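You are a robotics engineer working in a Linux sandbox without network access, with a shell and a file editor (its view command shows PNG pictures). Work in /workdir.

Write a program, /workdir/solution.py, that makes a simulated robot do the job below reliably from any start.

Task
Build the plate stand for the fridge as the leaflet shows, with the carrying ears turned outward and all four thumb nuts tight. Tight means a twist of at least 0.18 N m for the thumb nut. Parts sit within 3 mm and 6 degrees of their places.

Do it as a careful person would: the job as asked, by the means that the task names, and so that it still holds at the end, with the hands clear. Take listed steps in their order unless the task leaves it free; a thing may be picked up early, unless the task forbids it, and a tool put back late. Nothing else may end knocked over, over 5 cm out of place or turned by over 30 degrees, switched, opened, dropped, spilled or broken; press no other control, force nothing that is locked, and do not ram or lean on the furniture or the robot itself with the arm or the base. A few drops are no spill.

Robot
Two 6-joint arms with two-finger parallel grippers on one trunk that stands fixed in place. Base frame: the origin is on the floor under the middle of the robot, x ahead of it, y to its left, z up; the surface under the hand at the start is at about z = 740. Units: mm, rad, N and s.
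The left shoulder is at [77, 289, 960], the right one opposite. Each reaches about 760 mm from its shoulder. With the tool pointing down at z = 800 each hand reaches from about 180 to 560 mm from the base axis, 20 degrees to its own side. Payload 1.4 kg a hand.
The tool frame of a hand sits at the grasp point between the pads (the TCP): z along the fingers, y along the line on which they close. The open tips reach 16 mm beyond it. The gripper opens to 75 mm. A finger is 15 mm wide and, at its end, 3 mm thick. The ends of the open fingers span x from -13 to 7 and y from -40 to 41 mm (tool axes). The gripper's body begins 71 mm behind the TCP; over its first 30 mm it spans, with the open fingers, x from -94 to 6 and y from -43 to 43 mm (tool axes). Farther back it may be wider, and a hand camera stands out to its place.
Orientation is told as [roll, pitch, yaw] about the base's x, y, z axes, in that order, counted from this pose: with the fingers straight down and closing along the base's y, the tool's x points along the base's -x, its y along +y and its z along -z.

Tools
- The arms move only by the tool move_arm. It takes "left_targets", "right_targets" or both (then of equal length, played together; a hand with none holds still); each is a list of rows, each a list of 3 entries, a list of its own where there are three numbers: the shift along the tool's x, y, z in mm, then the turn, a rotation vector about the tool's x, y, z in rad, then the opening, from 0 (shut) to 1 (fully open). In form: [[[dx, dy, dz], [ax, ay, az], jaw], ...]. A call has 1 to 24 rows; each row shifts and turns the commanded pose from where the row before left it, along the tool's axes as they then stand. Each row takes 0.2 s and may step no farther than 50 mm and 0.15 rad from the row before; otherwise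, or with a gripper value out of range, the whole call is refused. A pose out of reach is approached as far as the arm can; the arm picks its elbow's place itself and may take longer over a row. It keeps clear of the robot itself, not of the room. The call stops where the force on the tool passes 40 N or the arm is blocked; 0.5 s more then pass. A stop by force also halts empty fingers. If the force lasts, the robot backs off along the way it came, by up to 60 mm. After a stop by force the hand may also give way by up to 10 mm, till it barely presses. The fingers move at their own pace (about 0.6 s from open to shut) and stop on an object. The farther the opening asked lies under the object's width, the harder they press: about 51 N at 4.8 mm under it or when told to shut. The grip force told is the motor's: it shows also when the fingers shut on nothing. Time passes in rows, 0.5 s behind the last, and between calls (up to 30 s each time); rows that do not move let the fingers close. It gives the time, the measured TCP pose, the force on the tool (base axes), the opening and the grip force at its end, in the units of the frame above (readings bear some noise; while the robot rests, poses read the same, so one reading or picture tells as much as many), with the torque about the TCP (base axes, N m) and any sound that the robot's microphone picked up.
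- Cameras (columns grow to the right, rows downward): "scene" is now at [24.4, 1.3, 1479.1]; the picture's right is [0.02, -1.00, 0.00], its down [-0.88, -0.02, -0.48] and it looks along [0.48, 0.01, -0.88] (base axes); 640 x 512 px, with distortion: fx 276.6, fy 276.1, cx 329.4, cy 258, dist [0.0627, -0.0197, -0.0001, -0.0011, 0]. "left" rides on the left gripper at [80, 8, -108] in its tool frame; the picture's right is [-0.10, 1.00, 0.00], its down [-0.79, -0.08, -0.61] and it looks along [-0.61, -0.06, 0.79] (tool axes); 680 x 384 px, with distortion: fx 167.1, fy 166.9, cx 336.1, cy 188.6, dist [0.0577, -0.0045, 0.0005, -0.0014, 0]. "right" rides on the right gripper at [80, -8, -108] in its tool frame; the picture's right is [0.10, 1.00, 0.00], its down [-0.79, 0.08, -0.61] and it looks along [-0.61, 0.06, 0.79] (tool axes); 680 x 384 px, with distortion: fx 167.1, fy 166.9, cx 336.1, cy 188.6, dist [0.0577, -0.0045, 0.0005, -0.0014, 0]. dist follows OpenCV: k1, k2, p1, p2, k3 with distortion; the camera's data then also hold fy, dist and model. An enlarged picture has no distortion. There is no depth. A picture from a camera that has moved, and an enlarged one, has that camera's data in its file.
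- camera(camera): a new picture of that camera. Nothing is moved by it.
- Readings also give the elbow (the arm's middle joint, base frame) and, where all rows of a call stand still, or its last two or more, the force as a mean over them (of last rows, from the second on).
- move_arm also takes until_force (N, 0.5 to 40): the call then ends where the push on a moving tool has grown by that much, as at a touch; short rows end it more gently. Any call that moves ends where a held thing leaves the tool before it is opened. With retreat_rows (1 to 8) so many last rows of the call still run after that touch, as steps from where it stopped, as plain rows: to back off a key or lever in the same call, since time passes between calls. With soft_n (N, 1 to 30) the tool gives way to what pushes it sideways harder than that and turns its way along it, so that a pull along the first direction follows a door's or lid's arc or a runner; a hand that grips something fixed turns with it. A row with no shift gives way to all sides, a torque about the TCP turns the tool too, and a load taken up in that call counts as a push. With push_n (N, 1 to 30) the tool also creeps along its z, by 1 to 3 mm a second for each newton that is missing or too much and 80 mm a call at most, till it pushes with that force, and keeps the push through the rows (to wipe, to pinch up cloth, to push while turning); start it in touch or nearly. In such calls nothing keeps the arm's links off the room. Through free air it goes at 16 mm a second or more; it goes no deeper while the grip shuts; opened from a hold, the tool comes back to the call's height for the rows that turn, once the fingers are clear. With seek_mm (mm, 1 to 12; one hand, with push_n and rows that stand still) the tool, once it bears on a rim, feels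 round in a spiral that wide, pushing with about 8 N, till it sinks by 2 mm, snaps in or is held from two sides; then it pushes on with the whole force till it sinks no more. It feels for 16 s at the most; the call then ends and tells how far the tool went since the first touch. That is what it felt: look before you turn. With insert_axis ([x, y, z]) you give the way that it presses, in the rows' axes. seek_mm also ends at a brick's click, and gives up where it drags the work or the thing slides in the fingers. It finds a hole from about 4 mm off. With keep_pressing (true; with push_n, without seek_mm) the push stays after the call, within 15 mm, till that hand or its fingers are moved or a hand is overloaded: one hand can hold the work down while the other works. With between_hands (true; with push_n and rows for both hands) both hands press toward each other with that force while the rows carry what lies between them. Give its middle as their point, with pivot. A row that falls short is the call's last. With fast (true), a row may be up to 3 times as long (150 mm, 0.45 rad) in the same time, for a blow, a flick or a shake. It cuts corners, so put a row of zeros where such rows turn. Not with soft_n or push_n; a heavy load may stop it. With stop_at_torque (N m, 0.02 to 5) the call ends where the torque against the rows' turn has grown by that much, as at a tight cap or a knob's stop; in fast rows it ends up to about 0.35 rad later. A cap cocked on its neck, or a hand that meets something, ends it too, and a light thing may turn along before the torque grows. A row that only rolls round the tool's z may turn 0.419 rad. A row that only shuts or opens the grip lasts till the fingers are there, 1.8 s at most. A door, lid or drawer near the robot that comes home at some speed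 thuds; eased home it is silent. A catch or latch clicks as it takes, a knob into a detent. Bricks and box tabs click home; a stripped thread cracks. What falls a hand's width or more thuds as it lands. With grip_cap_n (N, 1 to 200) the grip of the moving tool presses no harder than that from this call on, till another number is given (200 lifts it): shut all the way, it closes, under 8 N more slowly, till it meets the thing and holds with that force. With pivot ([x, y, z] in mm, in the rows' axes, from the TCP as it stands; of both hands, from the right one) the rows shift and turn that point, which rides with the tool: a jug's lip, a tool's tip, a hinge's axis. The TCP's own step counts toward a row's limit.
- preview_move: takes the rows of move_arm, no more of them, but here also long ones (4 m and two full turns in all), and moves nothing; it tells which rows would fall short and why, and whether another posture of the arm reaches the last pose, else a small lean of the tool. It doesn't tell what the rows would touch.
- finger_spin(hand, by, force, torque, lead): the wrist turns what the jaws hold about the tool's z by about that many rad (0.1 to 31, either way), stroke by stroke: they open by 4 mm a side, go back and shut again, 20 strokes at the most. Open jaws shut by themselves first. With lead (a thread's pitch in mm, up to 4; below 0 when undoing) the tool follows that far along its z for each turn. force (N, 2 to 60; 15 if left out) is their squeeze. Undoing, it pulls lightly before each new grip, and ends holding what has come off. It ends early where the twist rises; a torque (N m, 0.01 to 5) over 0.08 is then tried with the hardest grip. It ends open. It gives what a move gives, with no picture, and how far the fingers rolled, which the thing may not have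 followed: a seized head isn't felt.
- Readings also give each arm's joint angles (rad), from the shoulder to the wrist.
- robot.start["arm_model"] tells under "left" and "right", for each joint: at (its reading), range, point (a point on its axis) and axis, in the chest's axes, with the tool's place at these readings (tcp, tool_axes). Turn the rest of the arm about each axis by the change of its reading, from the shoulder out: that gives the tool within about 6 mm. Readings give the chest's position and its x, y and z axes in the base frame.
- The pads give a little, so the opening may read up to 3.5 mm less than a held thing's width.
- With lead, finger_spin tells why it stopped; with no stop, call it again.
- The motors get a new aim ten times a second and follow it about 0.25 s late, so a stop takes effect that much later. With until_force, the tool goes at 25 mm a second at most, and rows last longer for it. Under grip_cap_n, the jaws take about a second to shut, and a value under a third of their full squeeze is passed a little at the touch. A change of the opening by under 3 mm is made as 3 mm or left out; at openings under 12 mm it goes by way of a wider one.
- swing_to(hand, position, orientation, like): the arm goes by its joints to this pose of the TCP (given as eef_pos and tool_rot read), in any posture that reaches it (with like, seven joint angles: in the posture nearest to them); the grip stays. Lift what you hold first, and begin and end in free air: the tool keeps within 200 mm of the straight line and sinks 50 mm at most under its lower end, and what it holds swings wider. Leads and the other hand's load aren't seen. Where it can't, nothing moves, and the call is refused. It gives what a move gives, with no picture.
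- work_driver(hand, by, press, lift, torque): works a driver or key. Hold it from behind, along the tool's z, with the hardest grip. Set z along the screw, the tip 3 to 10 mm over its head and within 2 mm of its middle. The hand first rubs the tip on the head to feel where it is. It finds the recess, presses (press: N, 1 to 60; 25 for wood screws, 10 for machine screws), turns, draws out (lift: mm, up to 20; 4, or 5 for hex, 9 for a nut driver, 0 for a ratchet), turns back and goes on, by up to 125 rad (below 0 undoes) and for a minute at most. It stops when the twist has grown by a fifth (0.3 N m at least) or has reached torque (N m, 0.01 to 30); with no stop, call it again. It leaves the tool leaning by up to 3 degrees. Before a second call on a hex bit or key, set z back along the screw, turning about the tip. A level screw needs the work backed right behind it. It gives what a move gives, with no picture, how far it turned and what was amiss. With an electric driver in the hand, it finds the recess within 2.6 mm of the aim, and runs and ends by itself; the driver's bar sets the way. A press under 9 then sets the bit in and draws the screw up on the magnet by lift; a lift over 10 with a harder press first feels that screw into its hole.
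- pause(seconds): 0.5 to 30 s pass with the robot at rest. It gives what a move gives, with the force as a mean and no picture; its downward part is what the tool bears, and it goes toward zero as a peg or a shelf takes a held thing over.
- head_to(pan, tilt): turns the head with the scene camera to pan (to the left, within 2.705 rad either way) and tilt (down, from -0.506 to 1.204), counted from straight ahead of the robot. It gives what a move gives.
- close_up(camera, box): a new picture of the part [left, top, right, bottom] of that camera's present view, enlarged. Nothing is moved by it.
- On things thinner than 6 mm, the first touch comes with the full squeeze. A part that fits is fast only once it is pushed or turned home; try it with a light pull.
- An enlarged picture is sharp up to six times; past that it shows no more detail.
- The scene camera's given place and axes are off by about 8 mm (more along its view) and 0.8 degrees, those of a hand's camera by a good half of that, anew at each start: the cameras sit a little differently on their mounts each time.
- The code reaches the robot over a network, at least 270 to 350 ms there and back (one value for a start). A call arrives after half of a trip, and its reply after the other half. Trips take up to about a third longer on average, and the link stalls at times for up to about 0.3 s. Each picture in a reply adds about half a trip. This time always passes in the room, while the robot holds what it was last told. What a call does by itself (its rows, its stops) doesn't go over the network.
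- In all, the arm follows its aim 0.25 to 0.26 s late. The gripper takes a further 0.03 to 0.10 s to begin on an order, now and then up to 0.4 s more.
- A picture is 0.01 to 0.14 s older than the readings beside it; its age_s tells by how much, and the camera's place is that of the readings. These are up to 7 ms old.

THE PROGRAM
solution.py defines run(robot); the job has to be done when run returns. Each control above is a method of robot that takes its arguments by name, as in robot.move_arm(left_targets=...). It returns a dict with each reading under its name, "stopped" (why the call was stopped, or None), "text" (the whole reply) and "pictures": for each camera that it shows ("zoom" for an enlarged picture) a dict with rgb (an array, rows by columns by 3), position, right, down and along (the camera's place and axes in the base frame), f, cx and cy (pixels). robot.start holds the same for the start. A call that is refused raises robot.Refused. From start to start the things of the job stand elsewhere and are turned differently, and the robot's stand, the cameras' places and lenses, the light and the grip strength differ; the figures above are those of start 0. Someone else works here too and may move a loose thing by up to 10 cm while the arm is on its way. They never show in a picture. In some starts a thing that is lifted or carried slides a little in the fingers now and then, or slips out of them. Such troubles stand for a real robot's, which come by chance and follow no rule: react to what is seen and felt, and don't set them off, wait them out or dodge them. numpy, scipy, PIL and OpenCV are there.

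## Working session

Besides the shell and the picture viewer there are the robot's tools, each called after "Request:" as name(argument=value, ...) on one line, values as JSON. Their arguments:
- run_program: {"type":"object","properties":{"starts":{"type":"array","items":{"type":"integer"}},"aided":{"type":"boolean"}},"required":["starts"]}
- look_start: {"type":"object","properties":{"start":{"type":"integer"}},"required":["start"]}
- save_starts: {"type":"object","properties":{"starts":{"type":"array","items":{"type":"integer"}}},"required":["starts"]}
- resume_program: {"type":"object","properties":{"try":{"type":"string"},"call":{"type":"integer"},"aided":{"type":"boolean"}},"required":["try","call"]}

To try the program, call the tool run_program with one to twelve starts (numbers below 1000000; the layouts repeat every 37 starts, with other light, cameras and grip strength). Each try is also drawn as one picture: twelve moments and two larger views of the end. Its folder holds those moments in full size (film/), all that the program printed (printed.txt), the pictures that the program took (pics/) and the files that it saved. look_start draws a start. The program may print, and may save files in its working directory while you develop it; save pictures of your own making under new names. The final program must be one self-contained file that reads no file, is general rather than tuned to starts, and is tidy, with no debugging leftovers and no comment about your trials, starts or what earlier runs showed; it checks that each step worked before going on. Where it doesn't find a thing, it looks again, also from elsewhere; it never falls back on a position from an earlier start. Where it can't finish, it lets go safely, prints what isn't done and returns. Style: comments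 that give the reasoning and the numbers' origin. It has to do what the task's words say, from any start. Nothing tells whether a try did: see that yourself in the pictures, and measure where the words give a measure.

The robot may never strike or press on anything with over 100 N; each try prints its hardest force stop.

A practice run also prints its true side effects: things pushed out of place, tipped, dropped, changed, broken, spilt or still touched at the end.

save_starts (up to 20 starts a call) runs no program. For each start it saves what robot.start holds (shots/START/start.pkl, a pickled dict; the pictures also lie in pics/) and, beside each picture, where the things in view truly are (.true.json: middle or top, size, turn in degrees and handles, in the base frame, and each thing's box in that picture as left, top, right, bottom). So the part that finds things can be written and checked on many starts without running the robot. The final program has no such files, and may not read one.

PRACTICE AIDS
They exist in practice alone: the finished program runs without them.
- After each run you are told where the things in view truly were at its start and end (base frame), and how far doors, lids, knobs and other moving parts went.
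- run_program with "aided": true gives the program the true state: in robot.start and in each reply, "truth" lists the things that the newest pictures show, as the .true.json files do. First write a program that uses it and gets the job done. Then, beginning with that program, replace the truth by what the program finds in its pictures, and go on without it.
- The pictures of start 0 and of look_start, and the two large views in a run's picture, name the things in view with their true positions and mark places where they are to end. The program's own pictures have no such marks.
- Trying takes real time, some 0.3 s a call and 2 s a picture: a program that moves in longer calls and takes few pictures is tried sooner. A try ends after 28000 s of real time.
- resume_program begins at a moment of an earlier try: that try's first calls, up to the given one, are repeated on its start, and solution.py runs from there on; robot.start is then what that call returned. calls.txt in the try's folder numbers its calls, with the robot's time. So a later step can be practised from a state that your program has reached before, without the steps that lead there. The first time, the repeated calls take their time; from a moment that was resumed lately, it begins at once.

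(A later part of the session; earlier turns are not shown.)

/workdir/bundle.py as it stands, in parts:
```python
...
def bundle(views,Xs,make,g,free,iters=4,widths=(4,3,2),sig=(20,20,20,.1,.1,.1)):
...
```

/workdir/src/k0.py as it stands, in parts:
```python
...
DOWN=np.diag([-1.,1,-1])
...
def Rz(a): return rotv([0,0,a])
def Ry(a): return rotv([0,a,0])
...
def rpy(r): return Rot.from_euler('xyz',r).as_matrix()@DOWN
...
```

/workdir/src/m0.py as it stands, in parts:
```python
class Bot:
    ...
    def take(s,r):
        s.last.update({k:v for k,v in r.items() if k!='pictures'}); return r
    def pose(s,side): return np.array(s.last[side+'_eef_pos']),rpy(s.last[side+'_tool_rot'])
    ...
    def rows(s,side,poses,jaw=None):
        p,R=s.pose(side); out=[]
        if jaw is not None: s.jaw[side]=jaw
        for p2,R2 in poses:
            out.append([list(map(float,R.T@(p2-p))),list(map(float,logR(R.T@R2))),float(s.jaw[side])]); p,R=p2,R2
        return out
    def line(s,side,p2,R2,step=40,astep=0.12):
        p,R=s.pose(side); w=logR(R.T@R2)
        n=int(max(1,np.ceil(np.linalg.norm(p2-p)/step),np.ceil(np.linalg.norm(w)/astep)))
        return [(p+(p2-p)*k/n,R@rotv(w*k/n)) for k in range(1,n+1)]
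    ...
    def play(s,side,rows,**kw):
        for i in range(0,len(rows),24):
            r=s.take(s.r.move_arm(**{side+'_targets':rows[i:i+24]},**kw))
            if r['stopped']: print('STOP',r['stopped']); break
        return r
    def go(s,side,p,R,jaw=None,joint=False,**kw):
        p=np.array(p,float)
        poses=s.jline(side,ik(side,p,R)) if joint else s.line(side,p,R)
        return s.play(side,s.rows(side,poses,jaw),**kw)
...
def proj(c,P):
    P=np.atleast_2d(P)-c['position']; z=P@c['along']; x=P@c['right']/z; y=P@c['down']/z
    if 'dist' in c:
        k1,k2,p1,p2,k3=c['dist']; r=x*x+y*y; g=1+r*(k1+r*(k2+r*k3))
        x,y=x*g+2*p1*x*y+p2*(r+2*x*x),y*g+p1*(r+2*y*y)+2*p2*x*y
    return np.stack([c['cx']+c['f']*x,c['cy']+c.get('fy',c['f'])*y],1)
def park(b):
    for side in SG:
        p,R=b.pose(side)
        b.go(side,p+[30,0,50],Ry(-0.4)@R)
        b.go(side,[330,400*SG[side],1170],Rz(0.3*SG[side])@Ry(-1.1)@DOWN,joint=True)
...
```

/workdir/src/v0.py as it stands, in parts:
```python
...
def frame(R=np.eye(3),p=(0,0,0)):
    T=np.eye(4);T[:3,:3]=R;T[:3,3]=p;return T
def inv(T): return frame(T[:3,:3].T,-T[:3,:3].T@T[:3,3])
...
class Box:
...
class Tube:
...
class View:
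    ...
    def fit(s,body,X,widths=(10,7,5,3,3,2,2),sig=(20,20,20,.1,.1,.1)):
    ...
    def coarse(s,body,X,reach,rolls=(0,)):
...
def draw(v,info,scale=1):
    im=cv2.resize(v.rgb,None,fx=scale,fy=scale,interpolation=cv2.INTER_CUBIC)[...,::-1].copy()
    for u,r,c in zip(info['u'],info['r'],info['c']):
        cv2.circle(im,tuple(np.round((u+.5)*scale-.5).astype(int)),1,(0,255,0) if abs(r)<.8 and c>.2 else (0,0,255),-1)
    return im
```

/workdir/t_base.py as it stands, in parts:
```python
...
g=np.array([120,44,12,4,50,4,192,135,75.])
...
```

View /workdir/tmp/a.png

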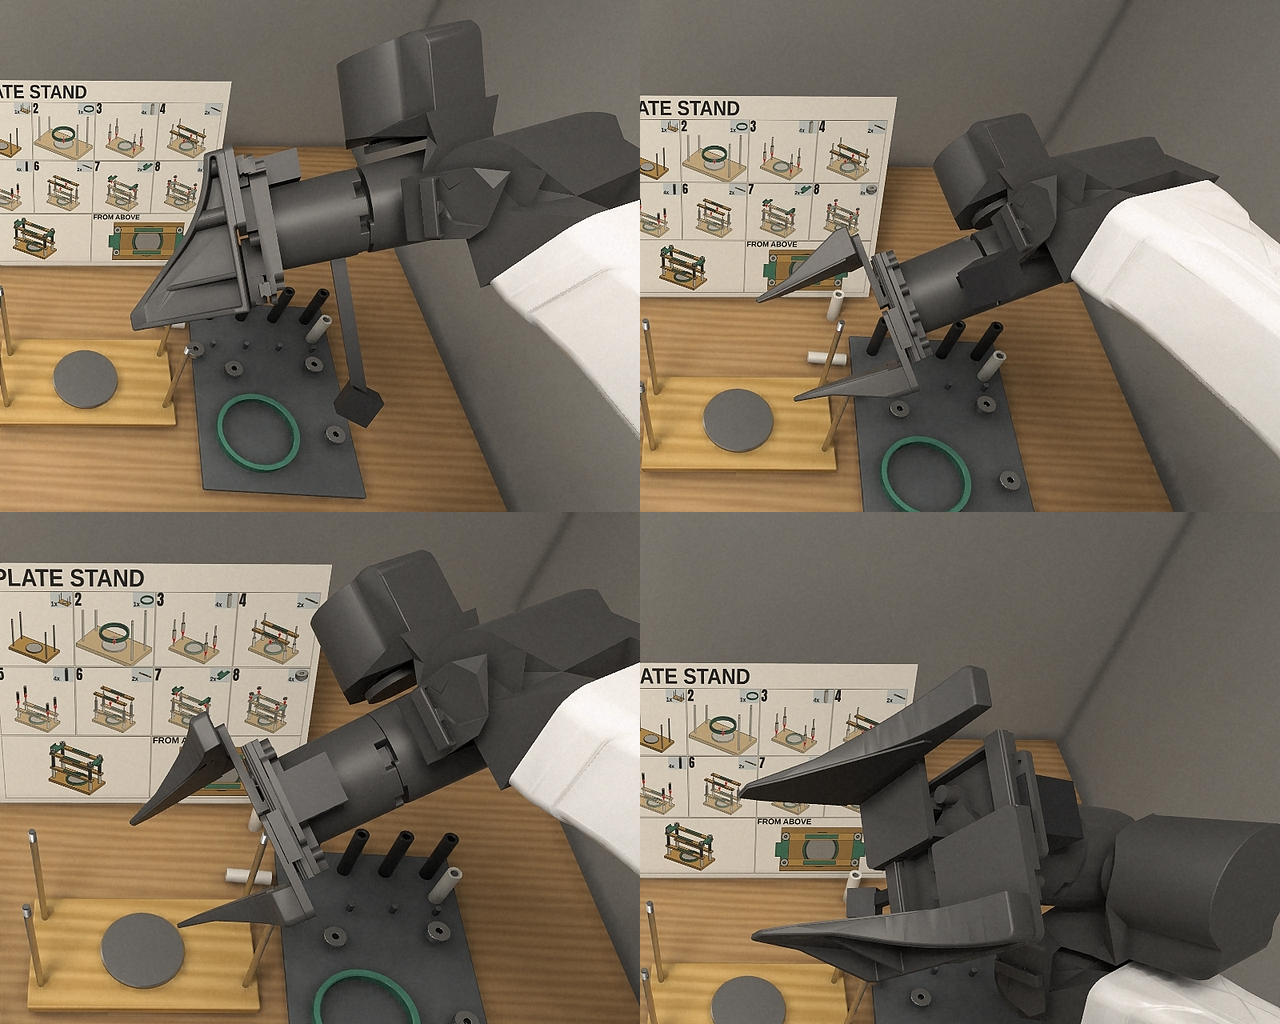

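View /workdir/tmp/b.png

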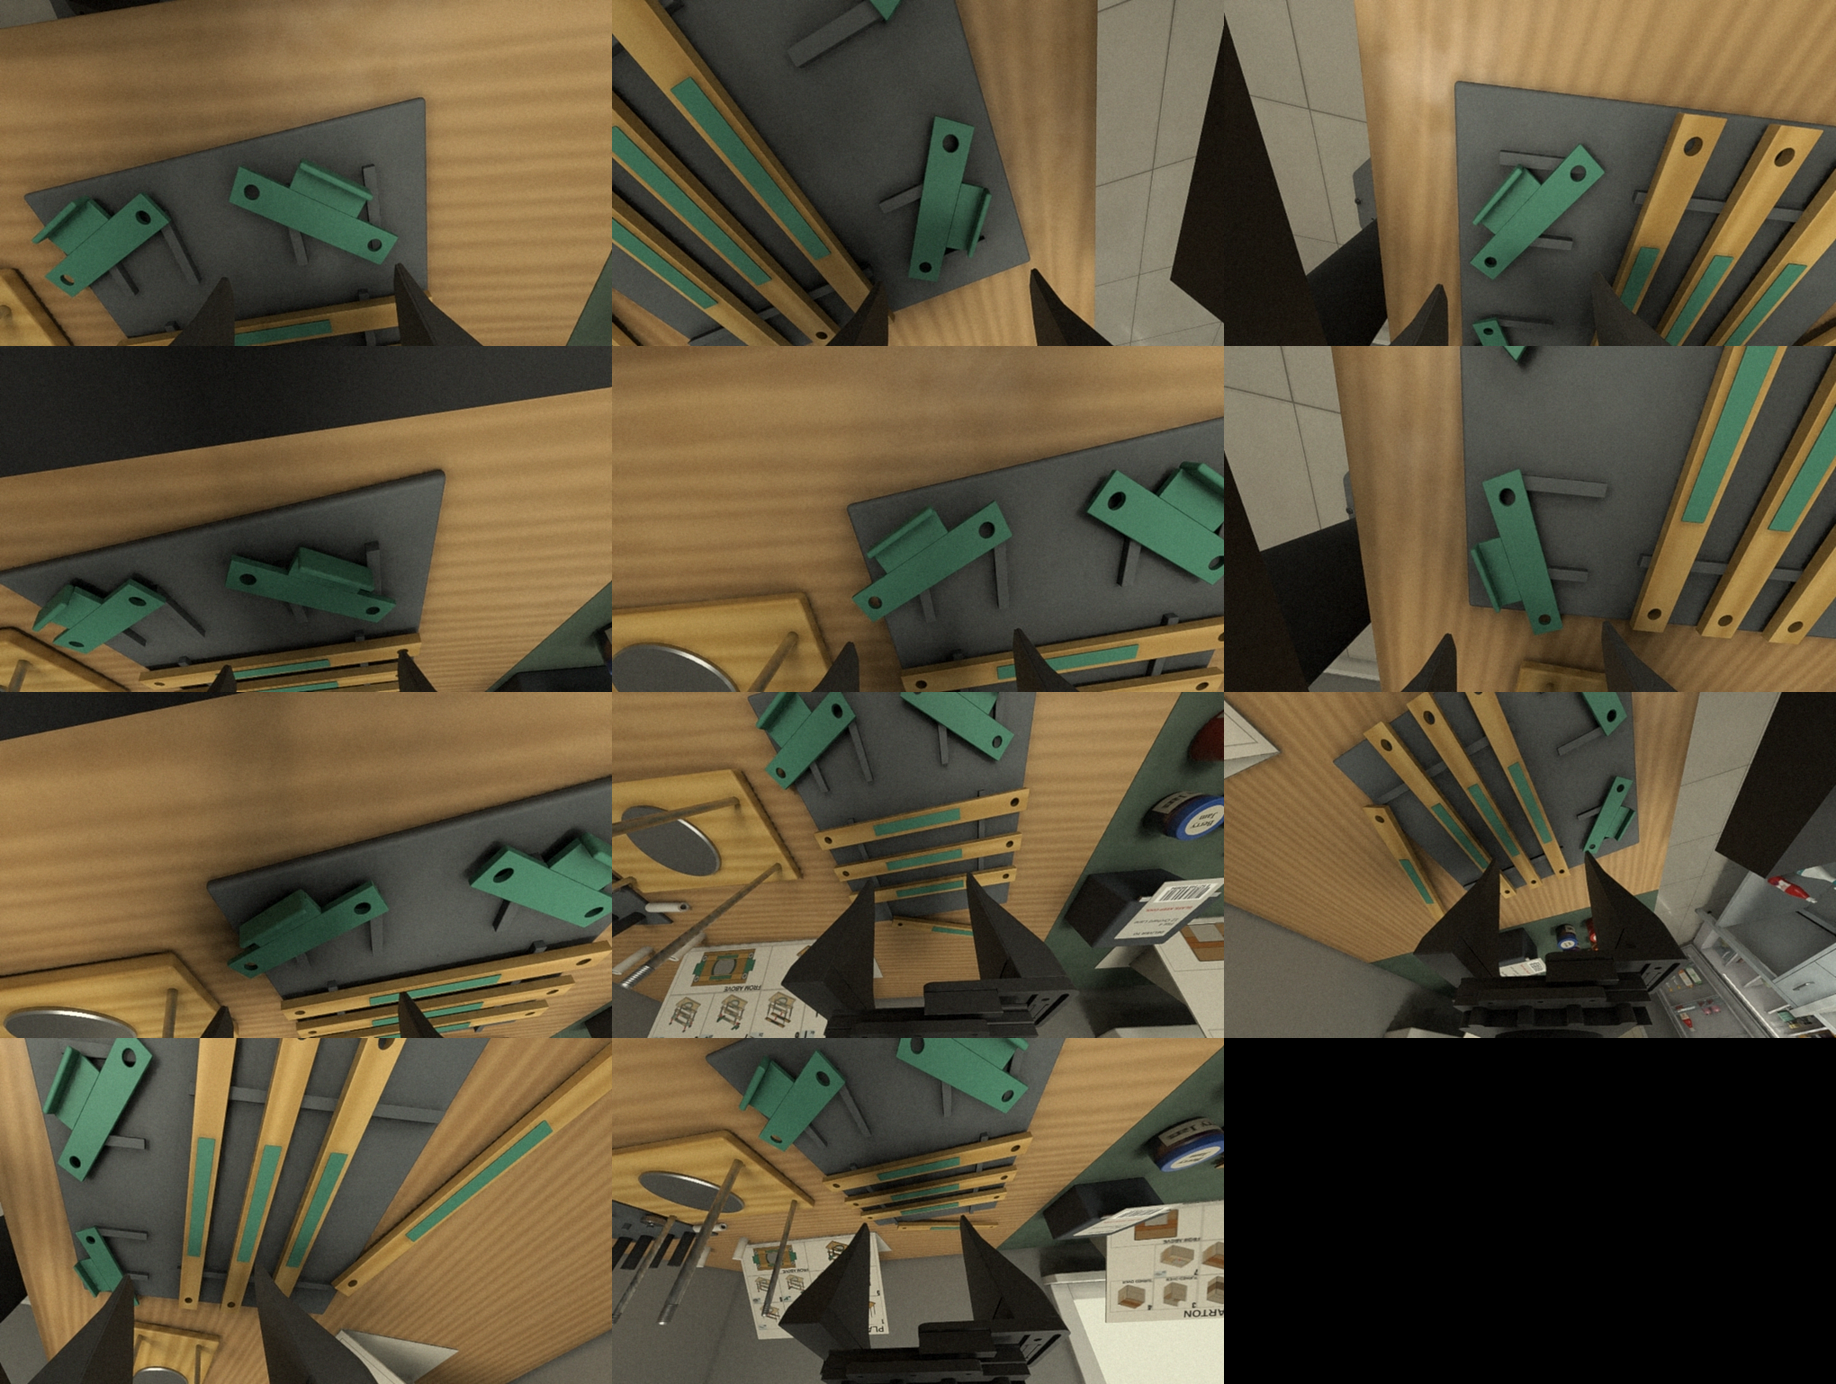

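View /workdir/tmp/c.png

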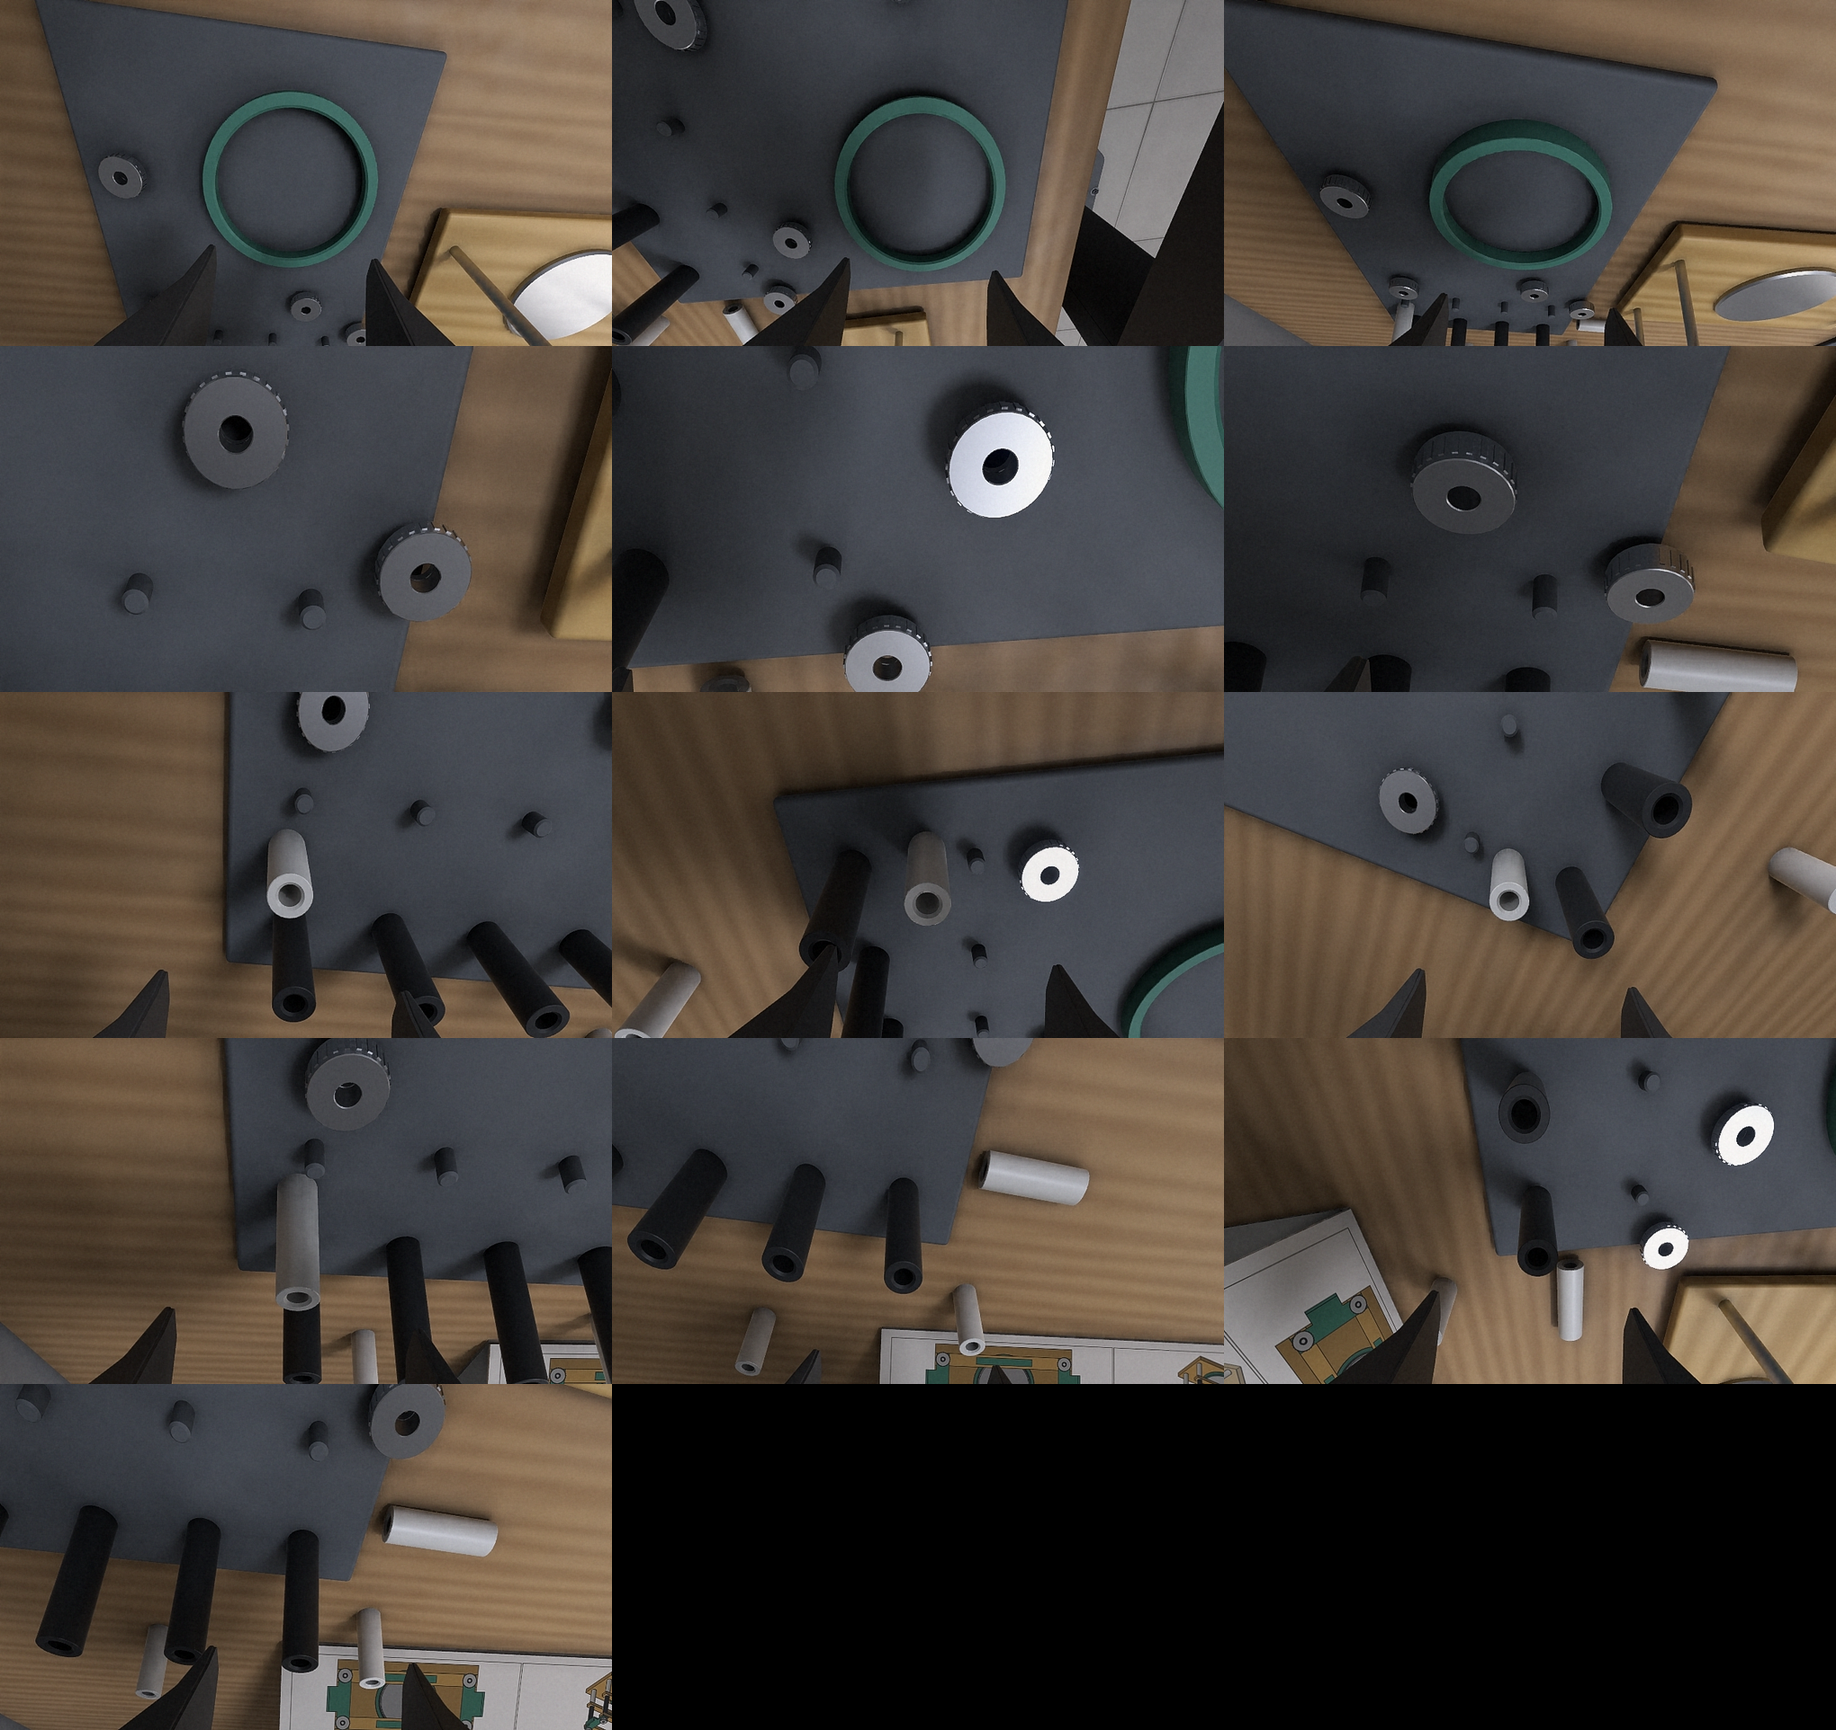

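View /workdir/start0/pics/000_scene.png

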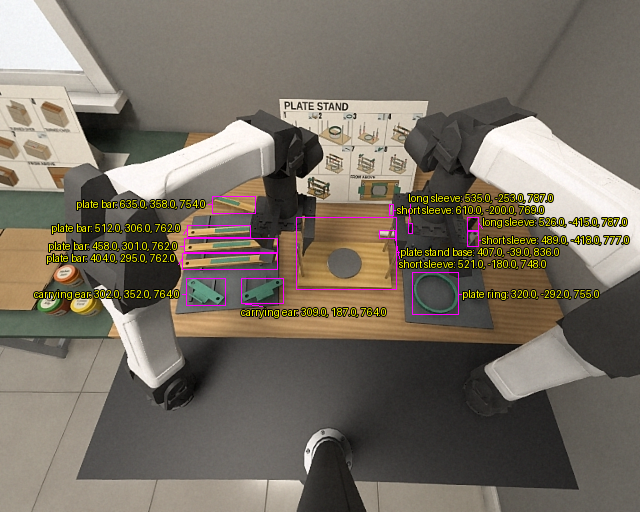

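```bash
cd /workdir; cat > t_grip.py <<'E'
exec(open('src/k0.py').read()); exec(open('src/m0.py').read()); exec(open('src/v0.py').read())
L=pickle.load(open('runs/006_start0/log.pkl','rb'))
ims=[]
for name,last,pic in L:
    p=np.array(last['right_eef_pos']);R=rpy(last['right_tool_rot'])
    print(name, R.T@(pic['position']-p))
    im=cv2.resize(pic['rgb'],None,fx=1.5,fy=1.5)[...,::-1].copy()
    def pl(A,B,col):
        u=proj(pic,np.array([p+R@A,p+R@B]))*1.5
        cv2.line(im,tuple(u[0].astype(int)),tuple(u[1].astype(int)),col,1)
    if name=='y':
        for x in range(-120,121,20): pl([x,0,20],[x,0,-220],(0,255,0) if x else (0,0,255))
        for z in range(-220,21,20): pl([-120,0,z],[120,0,z],(0,255,0) if z else (0,0,255))
    else:
        x0=0 if name=='x' else -44
        for y in range(-80,81,20): pl([x0,y,20],[x0,y,-220],(0,255,0) if y else (0,0,255))
        for z in range(-220,21,20): pl([x0,-80,z],[x0,80,z],(0,255,0) if z else (0,0,255))
    ims.append(im)
cv2.imwrite('tmp/a.png',np.hstack(ims[:2]))
E
python3 t_grip.py
```

```text
y [-20.70053172 395.63149413 -72.14366805]
x [415.42322495   4.5262051  -69.40214434]
-x [-460.39230975   14.98277586  -68.09065686]
-xz [-257.92425811  105.47917592  149.27360961]
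```

View /workdir/tmp/a.png

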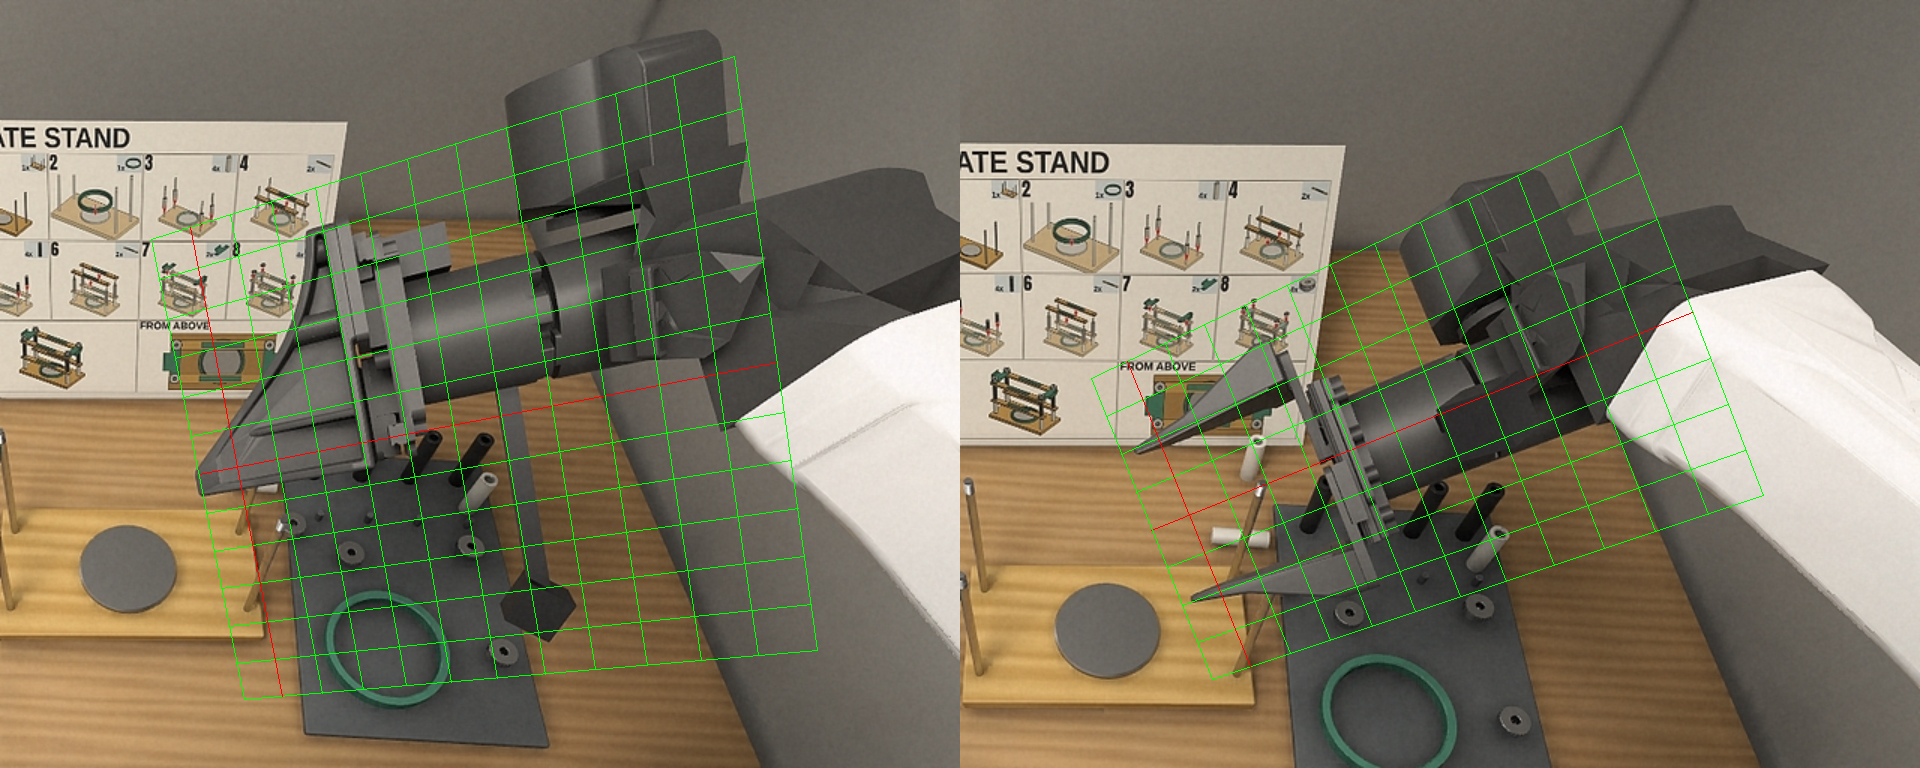

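```bash
cd /workdir; cat bundle.py; cat t_base.py; cat tab.py; cat src/e_survey.py; python3 tab.py 0; python3 - <<'E'
from PIL import Image
a=Image.open('runs/006_start74/pics/010_zoom.png').crop((230,150,470,310)).resize((960,640),Image.BICUBIC)
b=Image.open('runs/006_start74/pics/018_zoom.png').crop((230,190,470,350)).resize((960,640),Image.BICUBIC)
c=Image.open('runs/006_start111/pics/023_zoom.png').crop((180,70,420,230)).resize((960,640),Image.BICUBIC)
d=Image.open('runs/006_start74/pics/016_zoom.png').crop((230,150,470,310)).resize((960,640),Image.BICUBIC)
M=Image.new('RGB',(1920,1280))
for i,x in enumerate((a,b,c,d)): M.paste(x,(i%2*960,i//2*640))
M.resize((1440,960)).save('tmp/a.png')
E
```

```text
from scipy.spatial import cKDTree
def dimjac(v,make,g,X,info,free):
    cols=[]
    for k in free:
        g2=g.copy(); g2[k]+=0.2
        P,u,n,S,I=v.samples(make(g2),X,gap=1.5); col=np.zeros(len(info['u']))
        for i in set(info['I']):
            a=info['I']==i; b=I==i
            if not b.any(): continue
            d,j=cKDTree(np.hstack([P[b],3*n[b]])).query(np.hstack([info['P'][a],3*info['n'][a]]))
            col[a]=np.where(d<2,((u[b][j]-info['u'][a])*n[b][j]).sum(1)/0.2,0)
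        cols.append(col)
    return np.stack(cols,1)
def bundle(views,Xs,make,g,free,iters=4,widths=(4,3,2),sig=(20,20,20,.1,.1,.1)):
    for it in range(iters):
        H=np.eye(len(free))*1.;b=np.zeros(len(free));good=[]
        for k,v in enumerate(views):
            Xs[k],info=v.fit(make(g),Xs[k],widths,sig); Xs[k],info=v.fit(make(g),Xs[k],(3,),sig)
            P,u,n,S,I=v.samples(make(g),Xs[k]); off,c=v.seek(u,n,3); info=dict(P=P,u=u,n=n,I=I)
            J=v.jac(Xs[k],P,n); D=dimjac(v,make,g,Xs[k],info,free); w=c/(1+(off/1.2)**2)**2
            A=J.T@(J*w[:,None])+np.diag(1/np.array(sig)**2); Bm=J.T@(D*w[:,None])
            H+=D.T@(D*w[:,None])-Bm.T@np.linalg.solve(A,Bm); b+=D.T@(w*off)-Bm.T@np.linalg.solve(A,J.T@(w*off)); good.append(np.mean((abs(off)<.8)*(c>.2)))
        g=g.copy(); g[free]+=1.3*np.linalg.solve(H,b); print(g,np.mean(good).round(3))
    return g
for f in('k0','m0','v0'): exec(open(f'src/{f}.py').read())
np.set_printoptions(precision=2,suppress=True,linewidth=150)
def stand(g):
    a,b,th,r,R,hb,top,L,Wd=g
    return [Box((-L,-Wd,0),(L,Wd,th)),Tube(0,0,th,th+hb,R)]+[Tube(x*a,y*b,th,top,r,foot=False) for x in(1,-1) for y in(1,-1)]
def fingermask(v):
    dark=cv2.GaussianBlur(v.rgb.max(2),(0,0),1.5)<62
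    n,lab=cv2.connectedComponents(dark.astype(np.uint8)); ids=set(lab[-1])-{0}
    v.mask=cv2.dilate(np.isin(lab,list(ids)).astype(np.uint8),np.ones((9,9)))==0
g=np.array([120,44,12,4,50,4,192,135,75.])
if __name__=='__main__':
  L=pickle.load(open('runs/005_start0/log.pkl','rb'))
  B=frame(Rz(-np.pi/2),(407,-39,740)); ims=[]
  for l in L[:1]+L[1:6]:
    v=View(l[2]); 
    if l[0]!='scene': fingermask(v)
    X=inv(v.T)@B; X=v.coarse(stand(g),X,50,np.radians([-4,-2,0,2,4]))
    X,info=v.fit(stand(g),X); D=inv(v.T)@B@inv(X); print(l[0],info['good'],D[:3,3],np.degrees(logR(D[:3,:3])))
    ims.append(draw(v,info)[:384+128*0 if l[0]!='scene' else 512]); 
  ims[0]=cv2.resize(ims[0],(680,384))
  cv2.imwrite('tmp/a.png',np.vstack([np.hstack(ims[i:i+2]) for i in (0,2,4)]))
import json,sys
for s in map(int,sys.argv[1:]):
    seen={}
    for c in ['scene','left','right']:
        for t in json.load(open(f'shots/{s}/pics/000_{c}.true.json'))['things']:
            seen[(t['name'],tuple(t['centre']))]=t
    print('START',s)
    by={}
    for (n,c),t in seen.items(): by.setdefault(n,[]).append(t)
    for n in sorted(by):
        print('  ',n,by[n][0]['size'],' | '.join('%d,%d,%d y%d%s'%(*t['centre'],t['yaw'],' T%d'%t['tilt'] if t['tilt'] else '') for t in by[n]))
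def run(robot):
    t0=time.time(); b=Bot(robot)
    print(os.getcwd(), os.path.exists('/workdir/kin.py'))
    park(b); print(b.last['text'],time.time()-t0)
    r=b.take(robot.head_to(pan=0.0,tilt=1.03)); print(r['text'],list(r['pictures']),time.time()-t0)
    c=b.pic('scene'); print(time.time()-t0)
    for y in (350,30,-330):
        u=proj(c,np.array([[460,y,760.]]))[0]; w=c['f']*0.42
        z=b.zoom('scene',[u[0]-w,u[1]-w*.8,u[0]+w,u[1]+w*.8]); print(z['f'],time.time()-t0)
    if 'truth' in b.last: print(b.last['truth'])
START 0
   carrying ear [114.0, 44.0, 16.0] 302,352,764 y-120 | 309,187,764 y-62
   long sleeve [18.0, 18.0, 78.0] 535,-253,787 y-93 | 532,-307,787 y-93 | 529,-361,787 y-93 | 526,-415,787 y-93
   plate bar [270.0, 24.0, 12.0] 404,295,762 y-84 | 458,301,762 y-84 | 512,306,762 y-84 | 635,358,754 y70 T3
   plate ring [120.0, 120.0, 14.0] 320,-292,755 y-95
   plate stand base [270.0, 150.0, 192.0] 407,-39,836 y-90
   short sleeve [18.0, 18.0, 58.0] 610,-200,769 y52 | 521,-180,748 y-5 T90 | 645,-364,769 y-12 | 489,-418,777 y34
```

View /workdir/tmp/a.png

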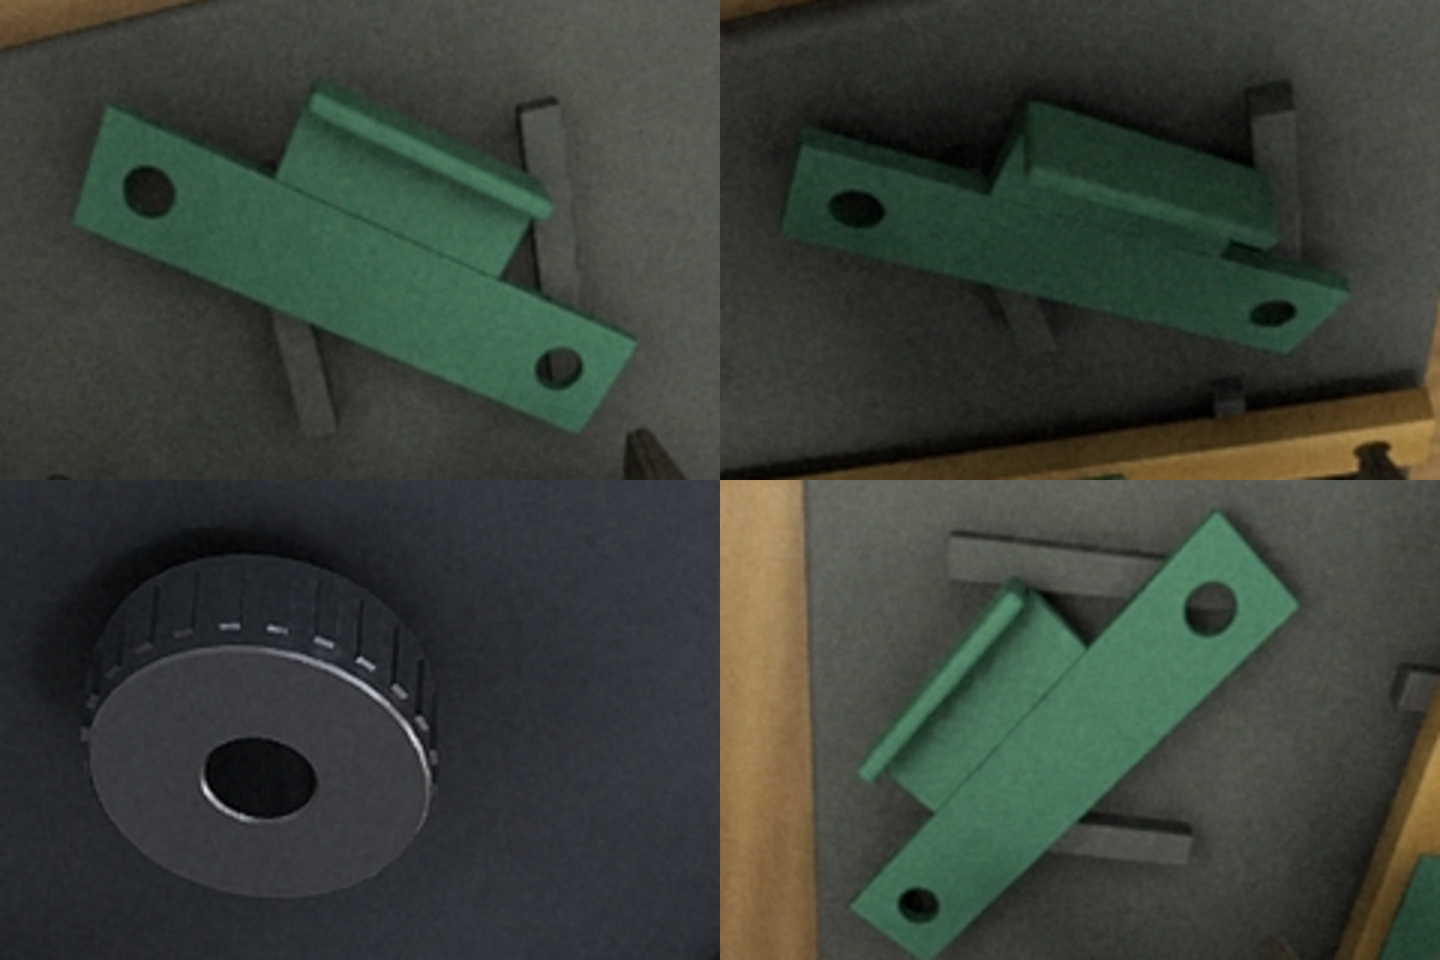

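```bash
cd /workdir; cat > t_dims.py <<'E'
exec(open('t_base.py').read().split("if __name__")[0]); exec(open('bundle.py').read())
def ear(g):
    t,hr,w,lt,H,hx,pw=g
    return [Box((-57,-12,0),(57,pw,t),[(hx,0,hr),(-hx,0,hr)]),Box((-w,pw,0),(w,32-lt,t)),Box((-w,32-lt,0),(w,32,H))]
def bar(g):
    t,hr,sl,sw,st,hx,w=g
    return [Box((-135,-w,0),(135,w,t),[(hx,0,hr),(-hx,0,hr)]),Box((-sl,-sw,t),(sl,sw,t+st))]
def ring(g): return [Tube(0,0,0,g[0],60,g[1])]
def sleeve(g): return [Tube(0,0,0,g[0],9,g[1])]
def nut(g): return [Tube(0,0,g[0],15,13,g[1]),Tube(0,0,g[0]+.5,14,g[2])]
L=pickle.load(open('runs/006_start74/log.pkl','rb'))+pickle.load(open('runs/006_start111/log.pkl','rb'))
cal={}
ims=[]
def run(name,make,g,free,poses):
    views=[];Xs=[]
    for n,last,pic,C,side in L:
        if n!=name: continue
        v=View(pic); best=None
        for B in poses(C):
            X=v.coarse(make(g),inv(v.T)@B,70,np.radians([-6,-4,-2,0,2,4,6])); X,info=v.fit(make(g),X)
            if best is None or info['good']>best[0]: best=(info['good'],X)
        print(n,best[0],end=' ')
        if best[0]>.4: views.append(v);Xs.append(best[1])
    print(); g=bundle(views,Xs,make,g,free,5)
    for v,X in list(zip(views,Xs))[:3]: ims.append(draw(v,v.fit(make(g),X,(2,))[1]))
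def ep(C):
    y=np.radians(-120 if C[1]>300 else -62)
    return [frame(Rz(y+a),C)@frame(p=(0,-10,-8)) for a in (np.pi/2,-np.pi/2)]
run('ear',ear,np.array([5,5,24,4,16,45,12.]),[0,1,2,3,4,6],ep)
run('bar',bar,np.array([10,5,50,7,1.5,120,12.]),[0,1,2,3,4,6],lambda C:[frame(Rz(np.radians(-84)),C-[0,0,6])])
run('ring',ring,np.array([14,52.]),[0,1],lambda C:[frame(p=C-[0,0,7])])
run('short',sleeve,np.array([58,5.]),[0,1],lambda C:[frame(p=C-[0,0,29])])
run('long',sleeve,np.array([78,5.]),[0,1],lambda C:[frame(p=C-[0,0,39])])
run('nut',nut,np.array([6,4.3,13.4]),[0,1,2],lambda C:[frame(p=C-[0,0,7])])
ims=ims[::2][:9]; ims+=[ims[0]*0]*(9-len(ims))
cv2.imwrite('tmp/a.png',np.vstack([np.hstack(ims[i:i+3]) for i in (0,3,6)]))
E
python3 t_dims.py
```

```text
ear 0.1875 ear 0.15706806282722513 ear 0.20114942528735633 ear 0.17050691244239632 ear 0.19597989949748743 ear 0.16875 ear 0.19306930693069307 
[ 5.  5. 24.  4. 16. 45. 12.] nan
[ 5.  5. 24.  4. 16. 45. 12.] nan
[ 5.  5. 24.  4. 16. 45. 12.] nan
[ 5.  5. 24.  4. 16. 45. 12.] nan
[ 5.  5. 24.  4. 16. 45. 12.] nan
bar 0.7611111111111111 bar 0.9407894736842105 bar 0.9241379310344827 bar 0.8390804597701149 
[  9.65   4.22  50.41   6.61   0.95 120.    12.  ] 0.882
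[  9.61   4.18  50.45   6.61   0.96 120.    11.95] 0.97
[  9.61   4.18  50.45   6.59   0.97 120.    11.94] 0.97
[  9.61   4.17  50.49   6.59   0.97 120.    11.93] 0.97
[  9.62   4.17  50.5    6.59   0.97 120.    11.93] 0.969
ring 0.8429319371727748 ring 0.9662921348314607 ring 0.6807511737089202 
[13.3  51.83] 0.847
[13.32 51.82] 0.861
[13.33 51.82] 0.861
[13.33 51.82] 0.861
[13.33 51.82] 0.861
short 0.8255813953488372 short 0.735632183908046 short 0.8333333333333334 short 0.8279569892473119 
[57.15  4.9 ] 0.811
[56.72  4.81] 0.831
[56.81  4.72] 0.832
[56.75  4.62] 0.858
[56.65  4.56] 0.867
long 0.7529411764705882 long 0.7613636363636364 long 0.8021978021978022 
[78.56  4.88] 0.776
[79.18  4.76] 0.768
[79.62  4.62] 0.772
[80.17  4.49] 0.803
[80.32  4.47] 0.816
nut 0.06802721088435375 nut 0.5448275862068965 nut 0.7560975609756098 
[ 5.89  4.29 13.27] 0.636
[ 5.85  4.3  13.2 ] 0.696
[ 5.8   4.31 13.17] 0.728
[ 5.78  4.33 13.16] 0.707
[ 5.75  4.35 13.15] 0.705
numpy/_core/fromnumeric.py:3860: RuntimeWarning: Mean of empty slice.
  return _methods._mean(a, axis=axis, dtype=dtype,
numpy/_core/_methods.py:144: RuntimeWarning: invalid value encountered in scalar divide
  ret = ret.dtype.type(ret / rcount)
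```

```bash
cd /workdir; sed -i 's/for a in (np.pi\/2,-np.pi\/2)\]/for a in (0,np.pi)]/' t_dims.py; python3 t_dims.py 2>&1 | head -7; python3 - <<'E'
from PIL import Image
a=Image.open('runs/006_start74/pics/016_zoom.png').crop((480,115,660,235)).resize((720,480),Image.BICUBIC)
b=Image.open('runs/006_start111/pics/031_zoom.png').crop((290,170,410,250)).resize((720,480),Image.BICUBIC)
c=Image.open('runs/006_start111/pics/025_zoom.png').crop((265,185,385,265)).resize((720,480),Image.BICUBIC)
d=Image.open('runs/006_start111/pics/036_zoom.png').crop((130,210,370,290)).resize((720,240),Image.BICUBIC)
M=Image.new('RGB',(1440,960))
for i,x in enumerate((a,b,c,d)): M.paste(x,(i%2*720,i//2*480))
M.save('tmp/b.png')
E
```

```text
ear 0.6432160804020101 ear 0.7268041237113402 ear 0.657608695652174 ear 0.6519607843137255 ear 0.6091370558375635 ear 0.7461928934010152 ear 0.6487804878048781 
[ 4.13  4.76 23.87  3.57 15.06 45.   12.05] 0.676
[ 4.02  4.76 23.83  3.47 14.88 45.   12.08] 0.739
[ 3.99  4.76 23.82  3.45 14.86 45.   12.09] 0.741
[ 3.98  4.76 23.81  3.45 14.85 45.   12.1 ] 0.741
[ 3.98  4.76 23.81  3.46 14.85 45.   12.11] 0.743
bar 0.7611111111111111 bar 0.9407894736842105 bar 0.9241379310344827 bar 0.8390804597701149 
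```

View /workdir/tmp/b.png

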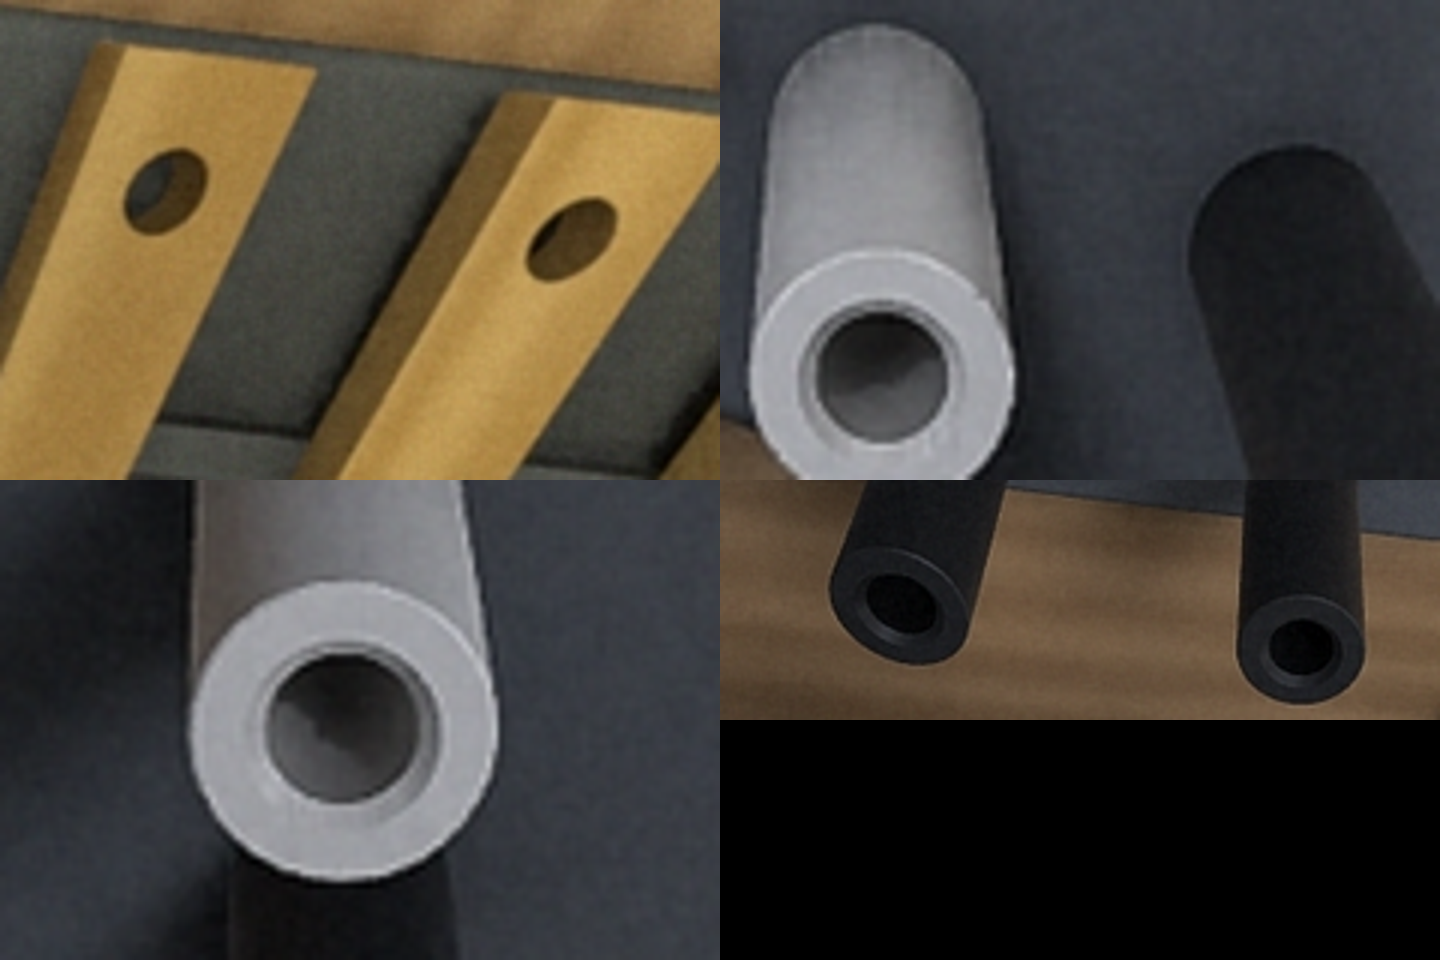

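```bash
cd /workdir; cat > src/e_side.py <<'E'
def survey(b,robot,log):
    b.take(robot.head_to(pan=0.0,tilt=1.03)); c=b.pic('scene'); tr=[]; Z=[]
    for y in (350,30,-330):
        u=proj(c,np.array([[460,y,760.]]))[0]; w=c['f']*0.42
        r=robot.close_up(camera='scene',box=[float(a) for a in(u[0]-w,u[1]-w*.8,u[0]+w,u[1]+w*.8)]); Z.append(r['pictures']['zoom']); tr+=r.get('truth',[])
    log.update(scene=c,tiles=Z,truth=tr)
    return tr
def run(robot):
    b=Bot(robot); log={}; st=int(os.getcwd().split('start')[-1])
    park(b); tr=survey(b,robot,log); pickle.dump(log,open('log.pkl','wb'))
    if st in(148,185,222):
        h={148:45,185:90,222:160}[st]; s='right'; R=DOWN
        b.go(s,[300,-350,950],Ry(-.2)@DOWN,joint=True); b.go(s,[320,-348,830],R,jaw=.7); b.go(s,[320,-348,768],R)
        b.play(s,[[[0,0,0],[0,0,0],0]]); b.jaw[s]=0; print(b.last['right_opening'])
        b.go(s,[320,-348,768+h],R); r=b.play(s,[[[0,0,0],[0,0,0],.6]]*4); print(r['text'][:900]); b.jaw[s]=.6
        b.go(s,[320,-348,950],R)
    if st==259:
        s='right'; R=Rz(.5)@Ry(-.3)@DOWN
        b.go(s,[300,-250,1000],Ry(-.3)@DOWN,joint=True); b.go(s,[362,-159,975],R); b.go(s,[362,-159,900],R)
        b.play(s,[[[0,0,0],[0,0,0],0]]); b.jaw[s]=0; print(b.last['right_opening'])
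        r=b.play(s,b.rows(s,b.line(s,np.array([300,-90,900.]),Rz(-.6)@R,10,.05))); print(r['text'][:900])
        b.play(s,[[[0,0,0],[0,0,0],1]]); b.jaw[s]=1; b.go(s,b.pose(s)[0]+[0,0,90],b.pose(s)[1]); b.pic('scene')
E
cat src/k0.py src/m0.py src/v0.py src/e_side.py > solution.py
```

```text
(no output)
```

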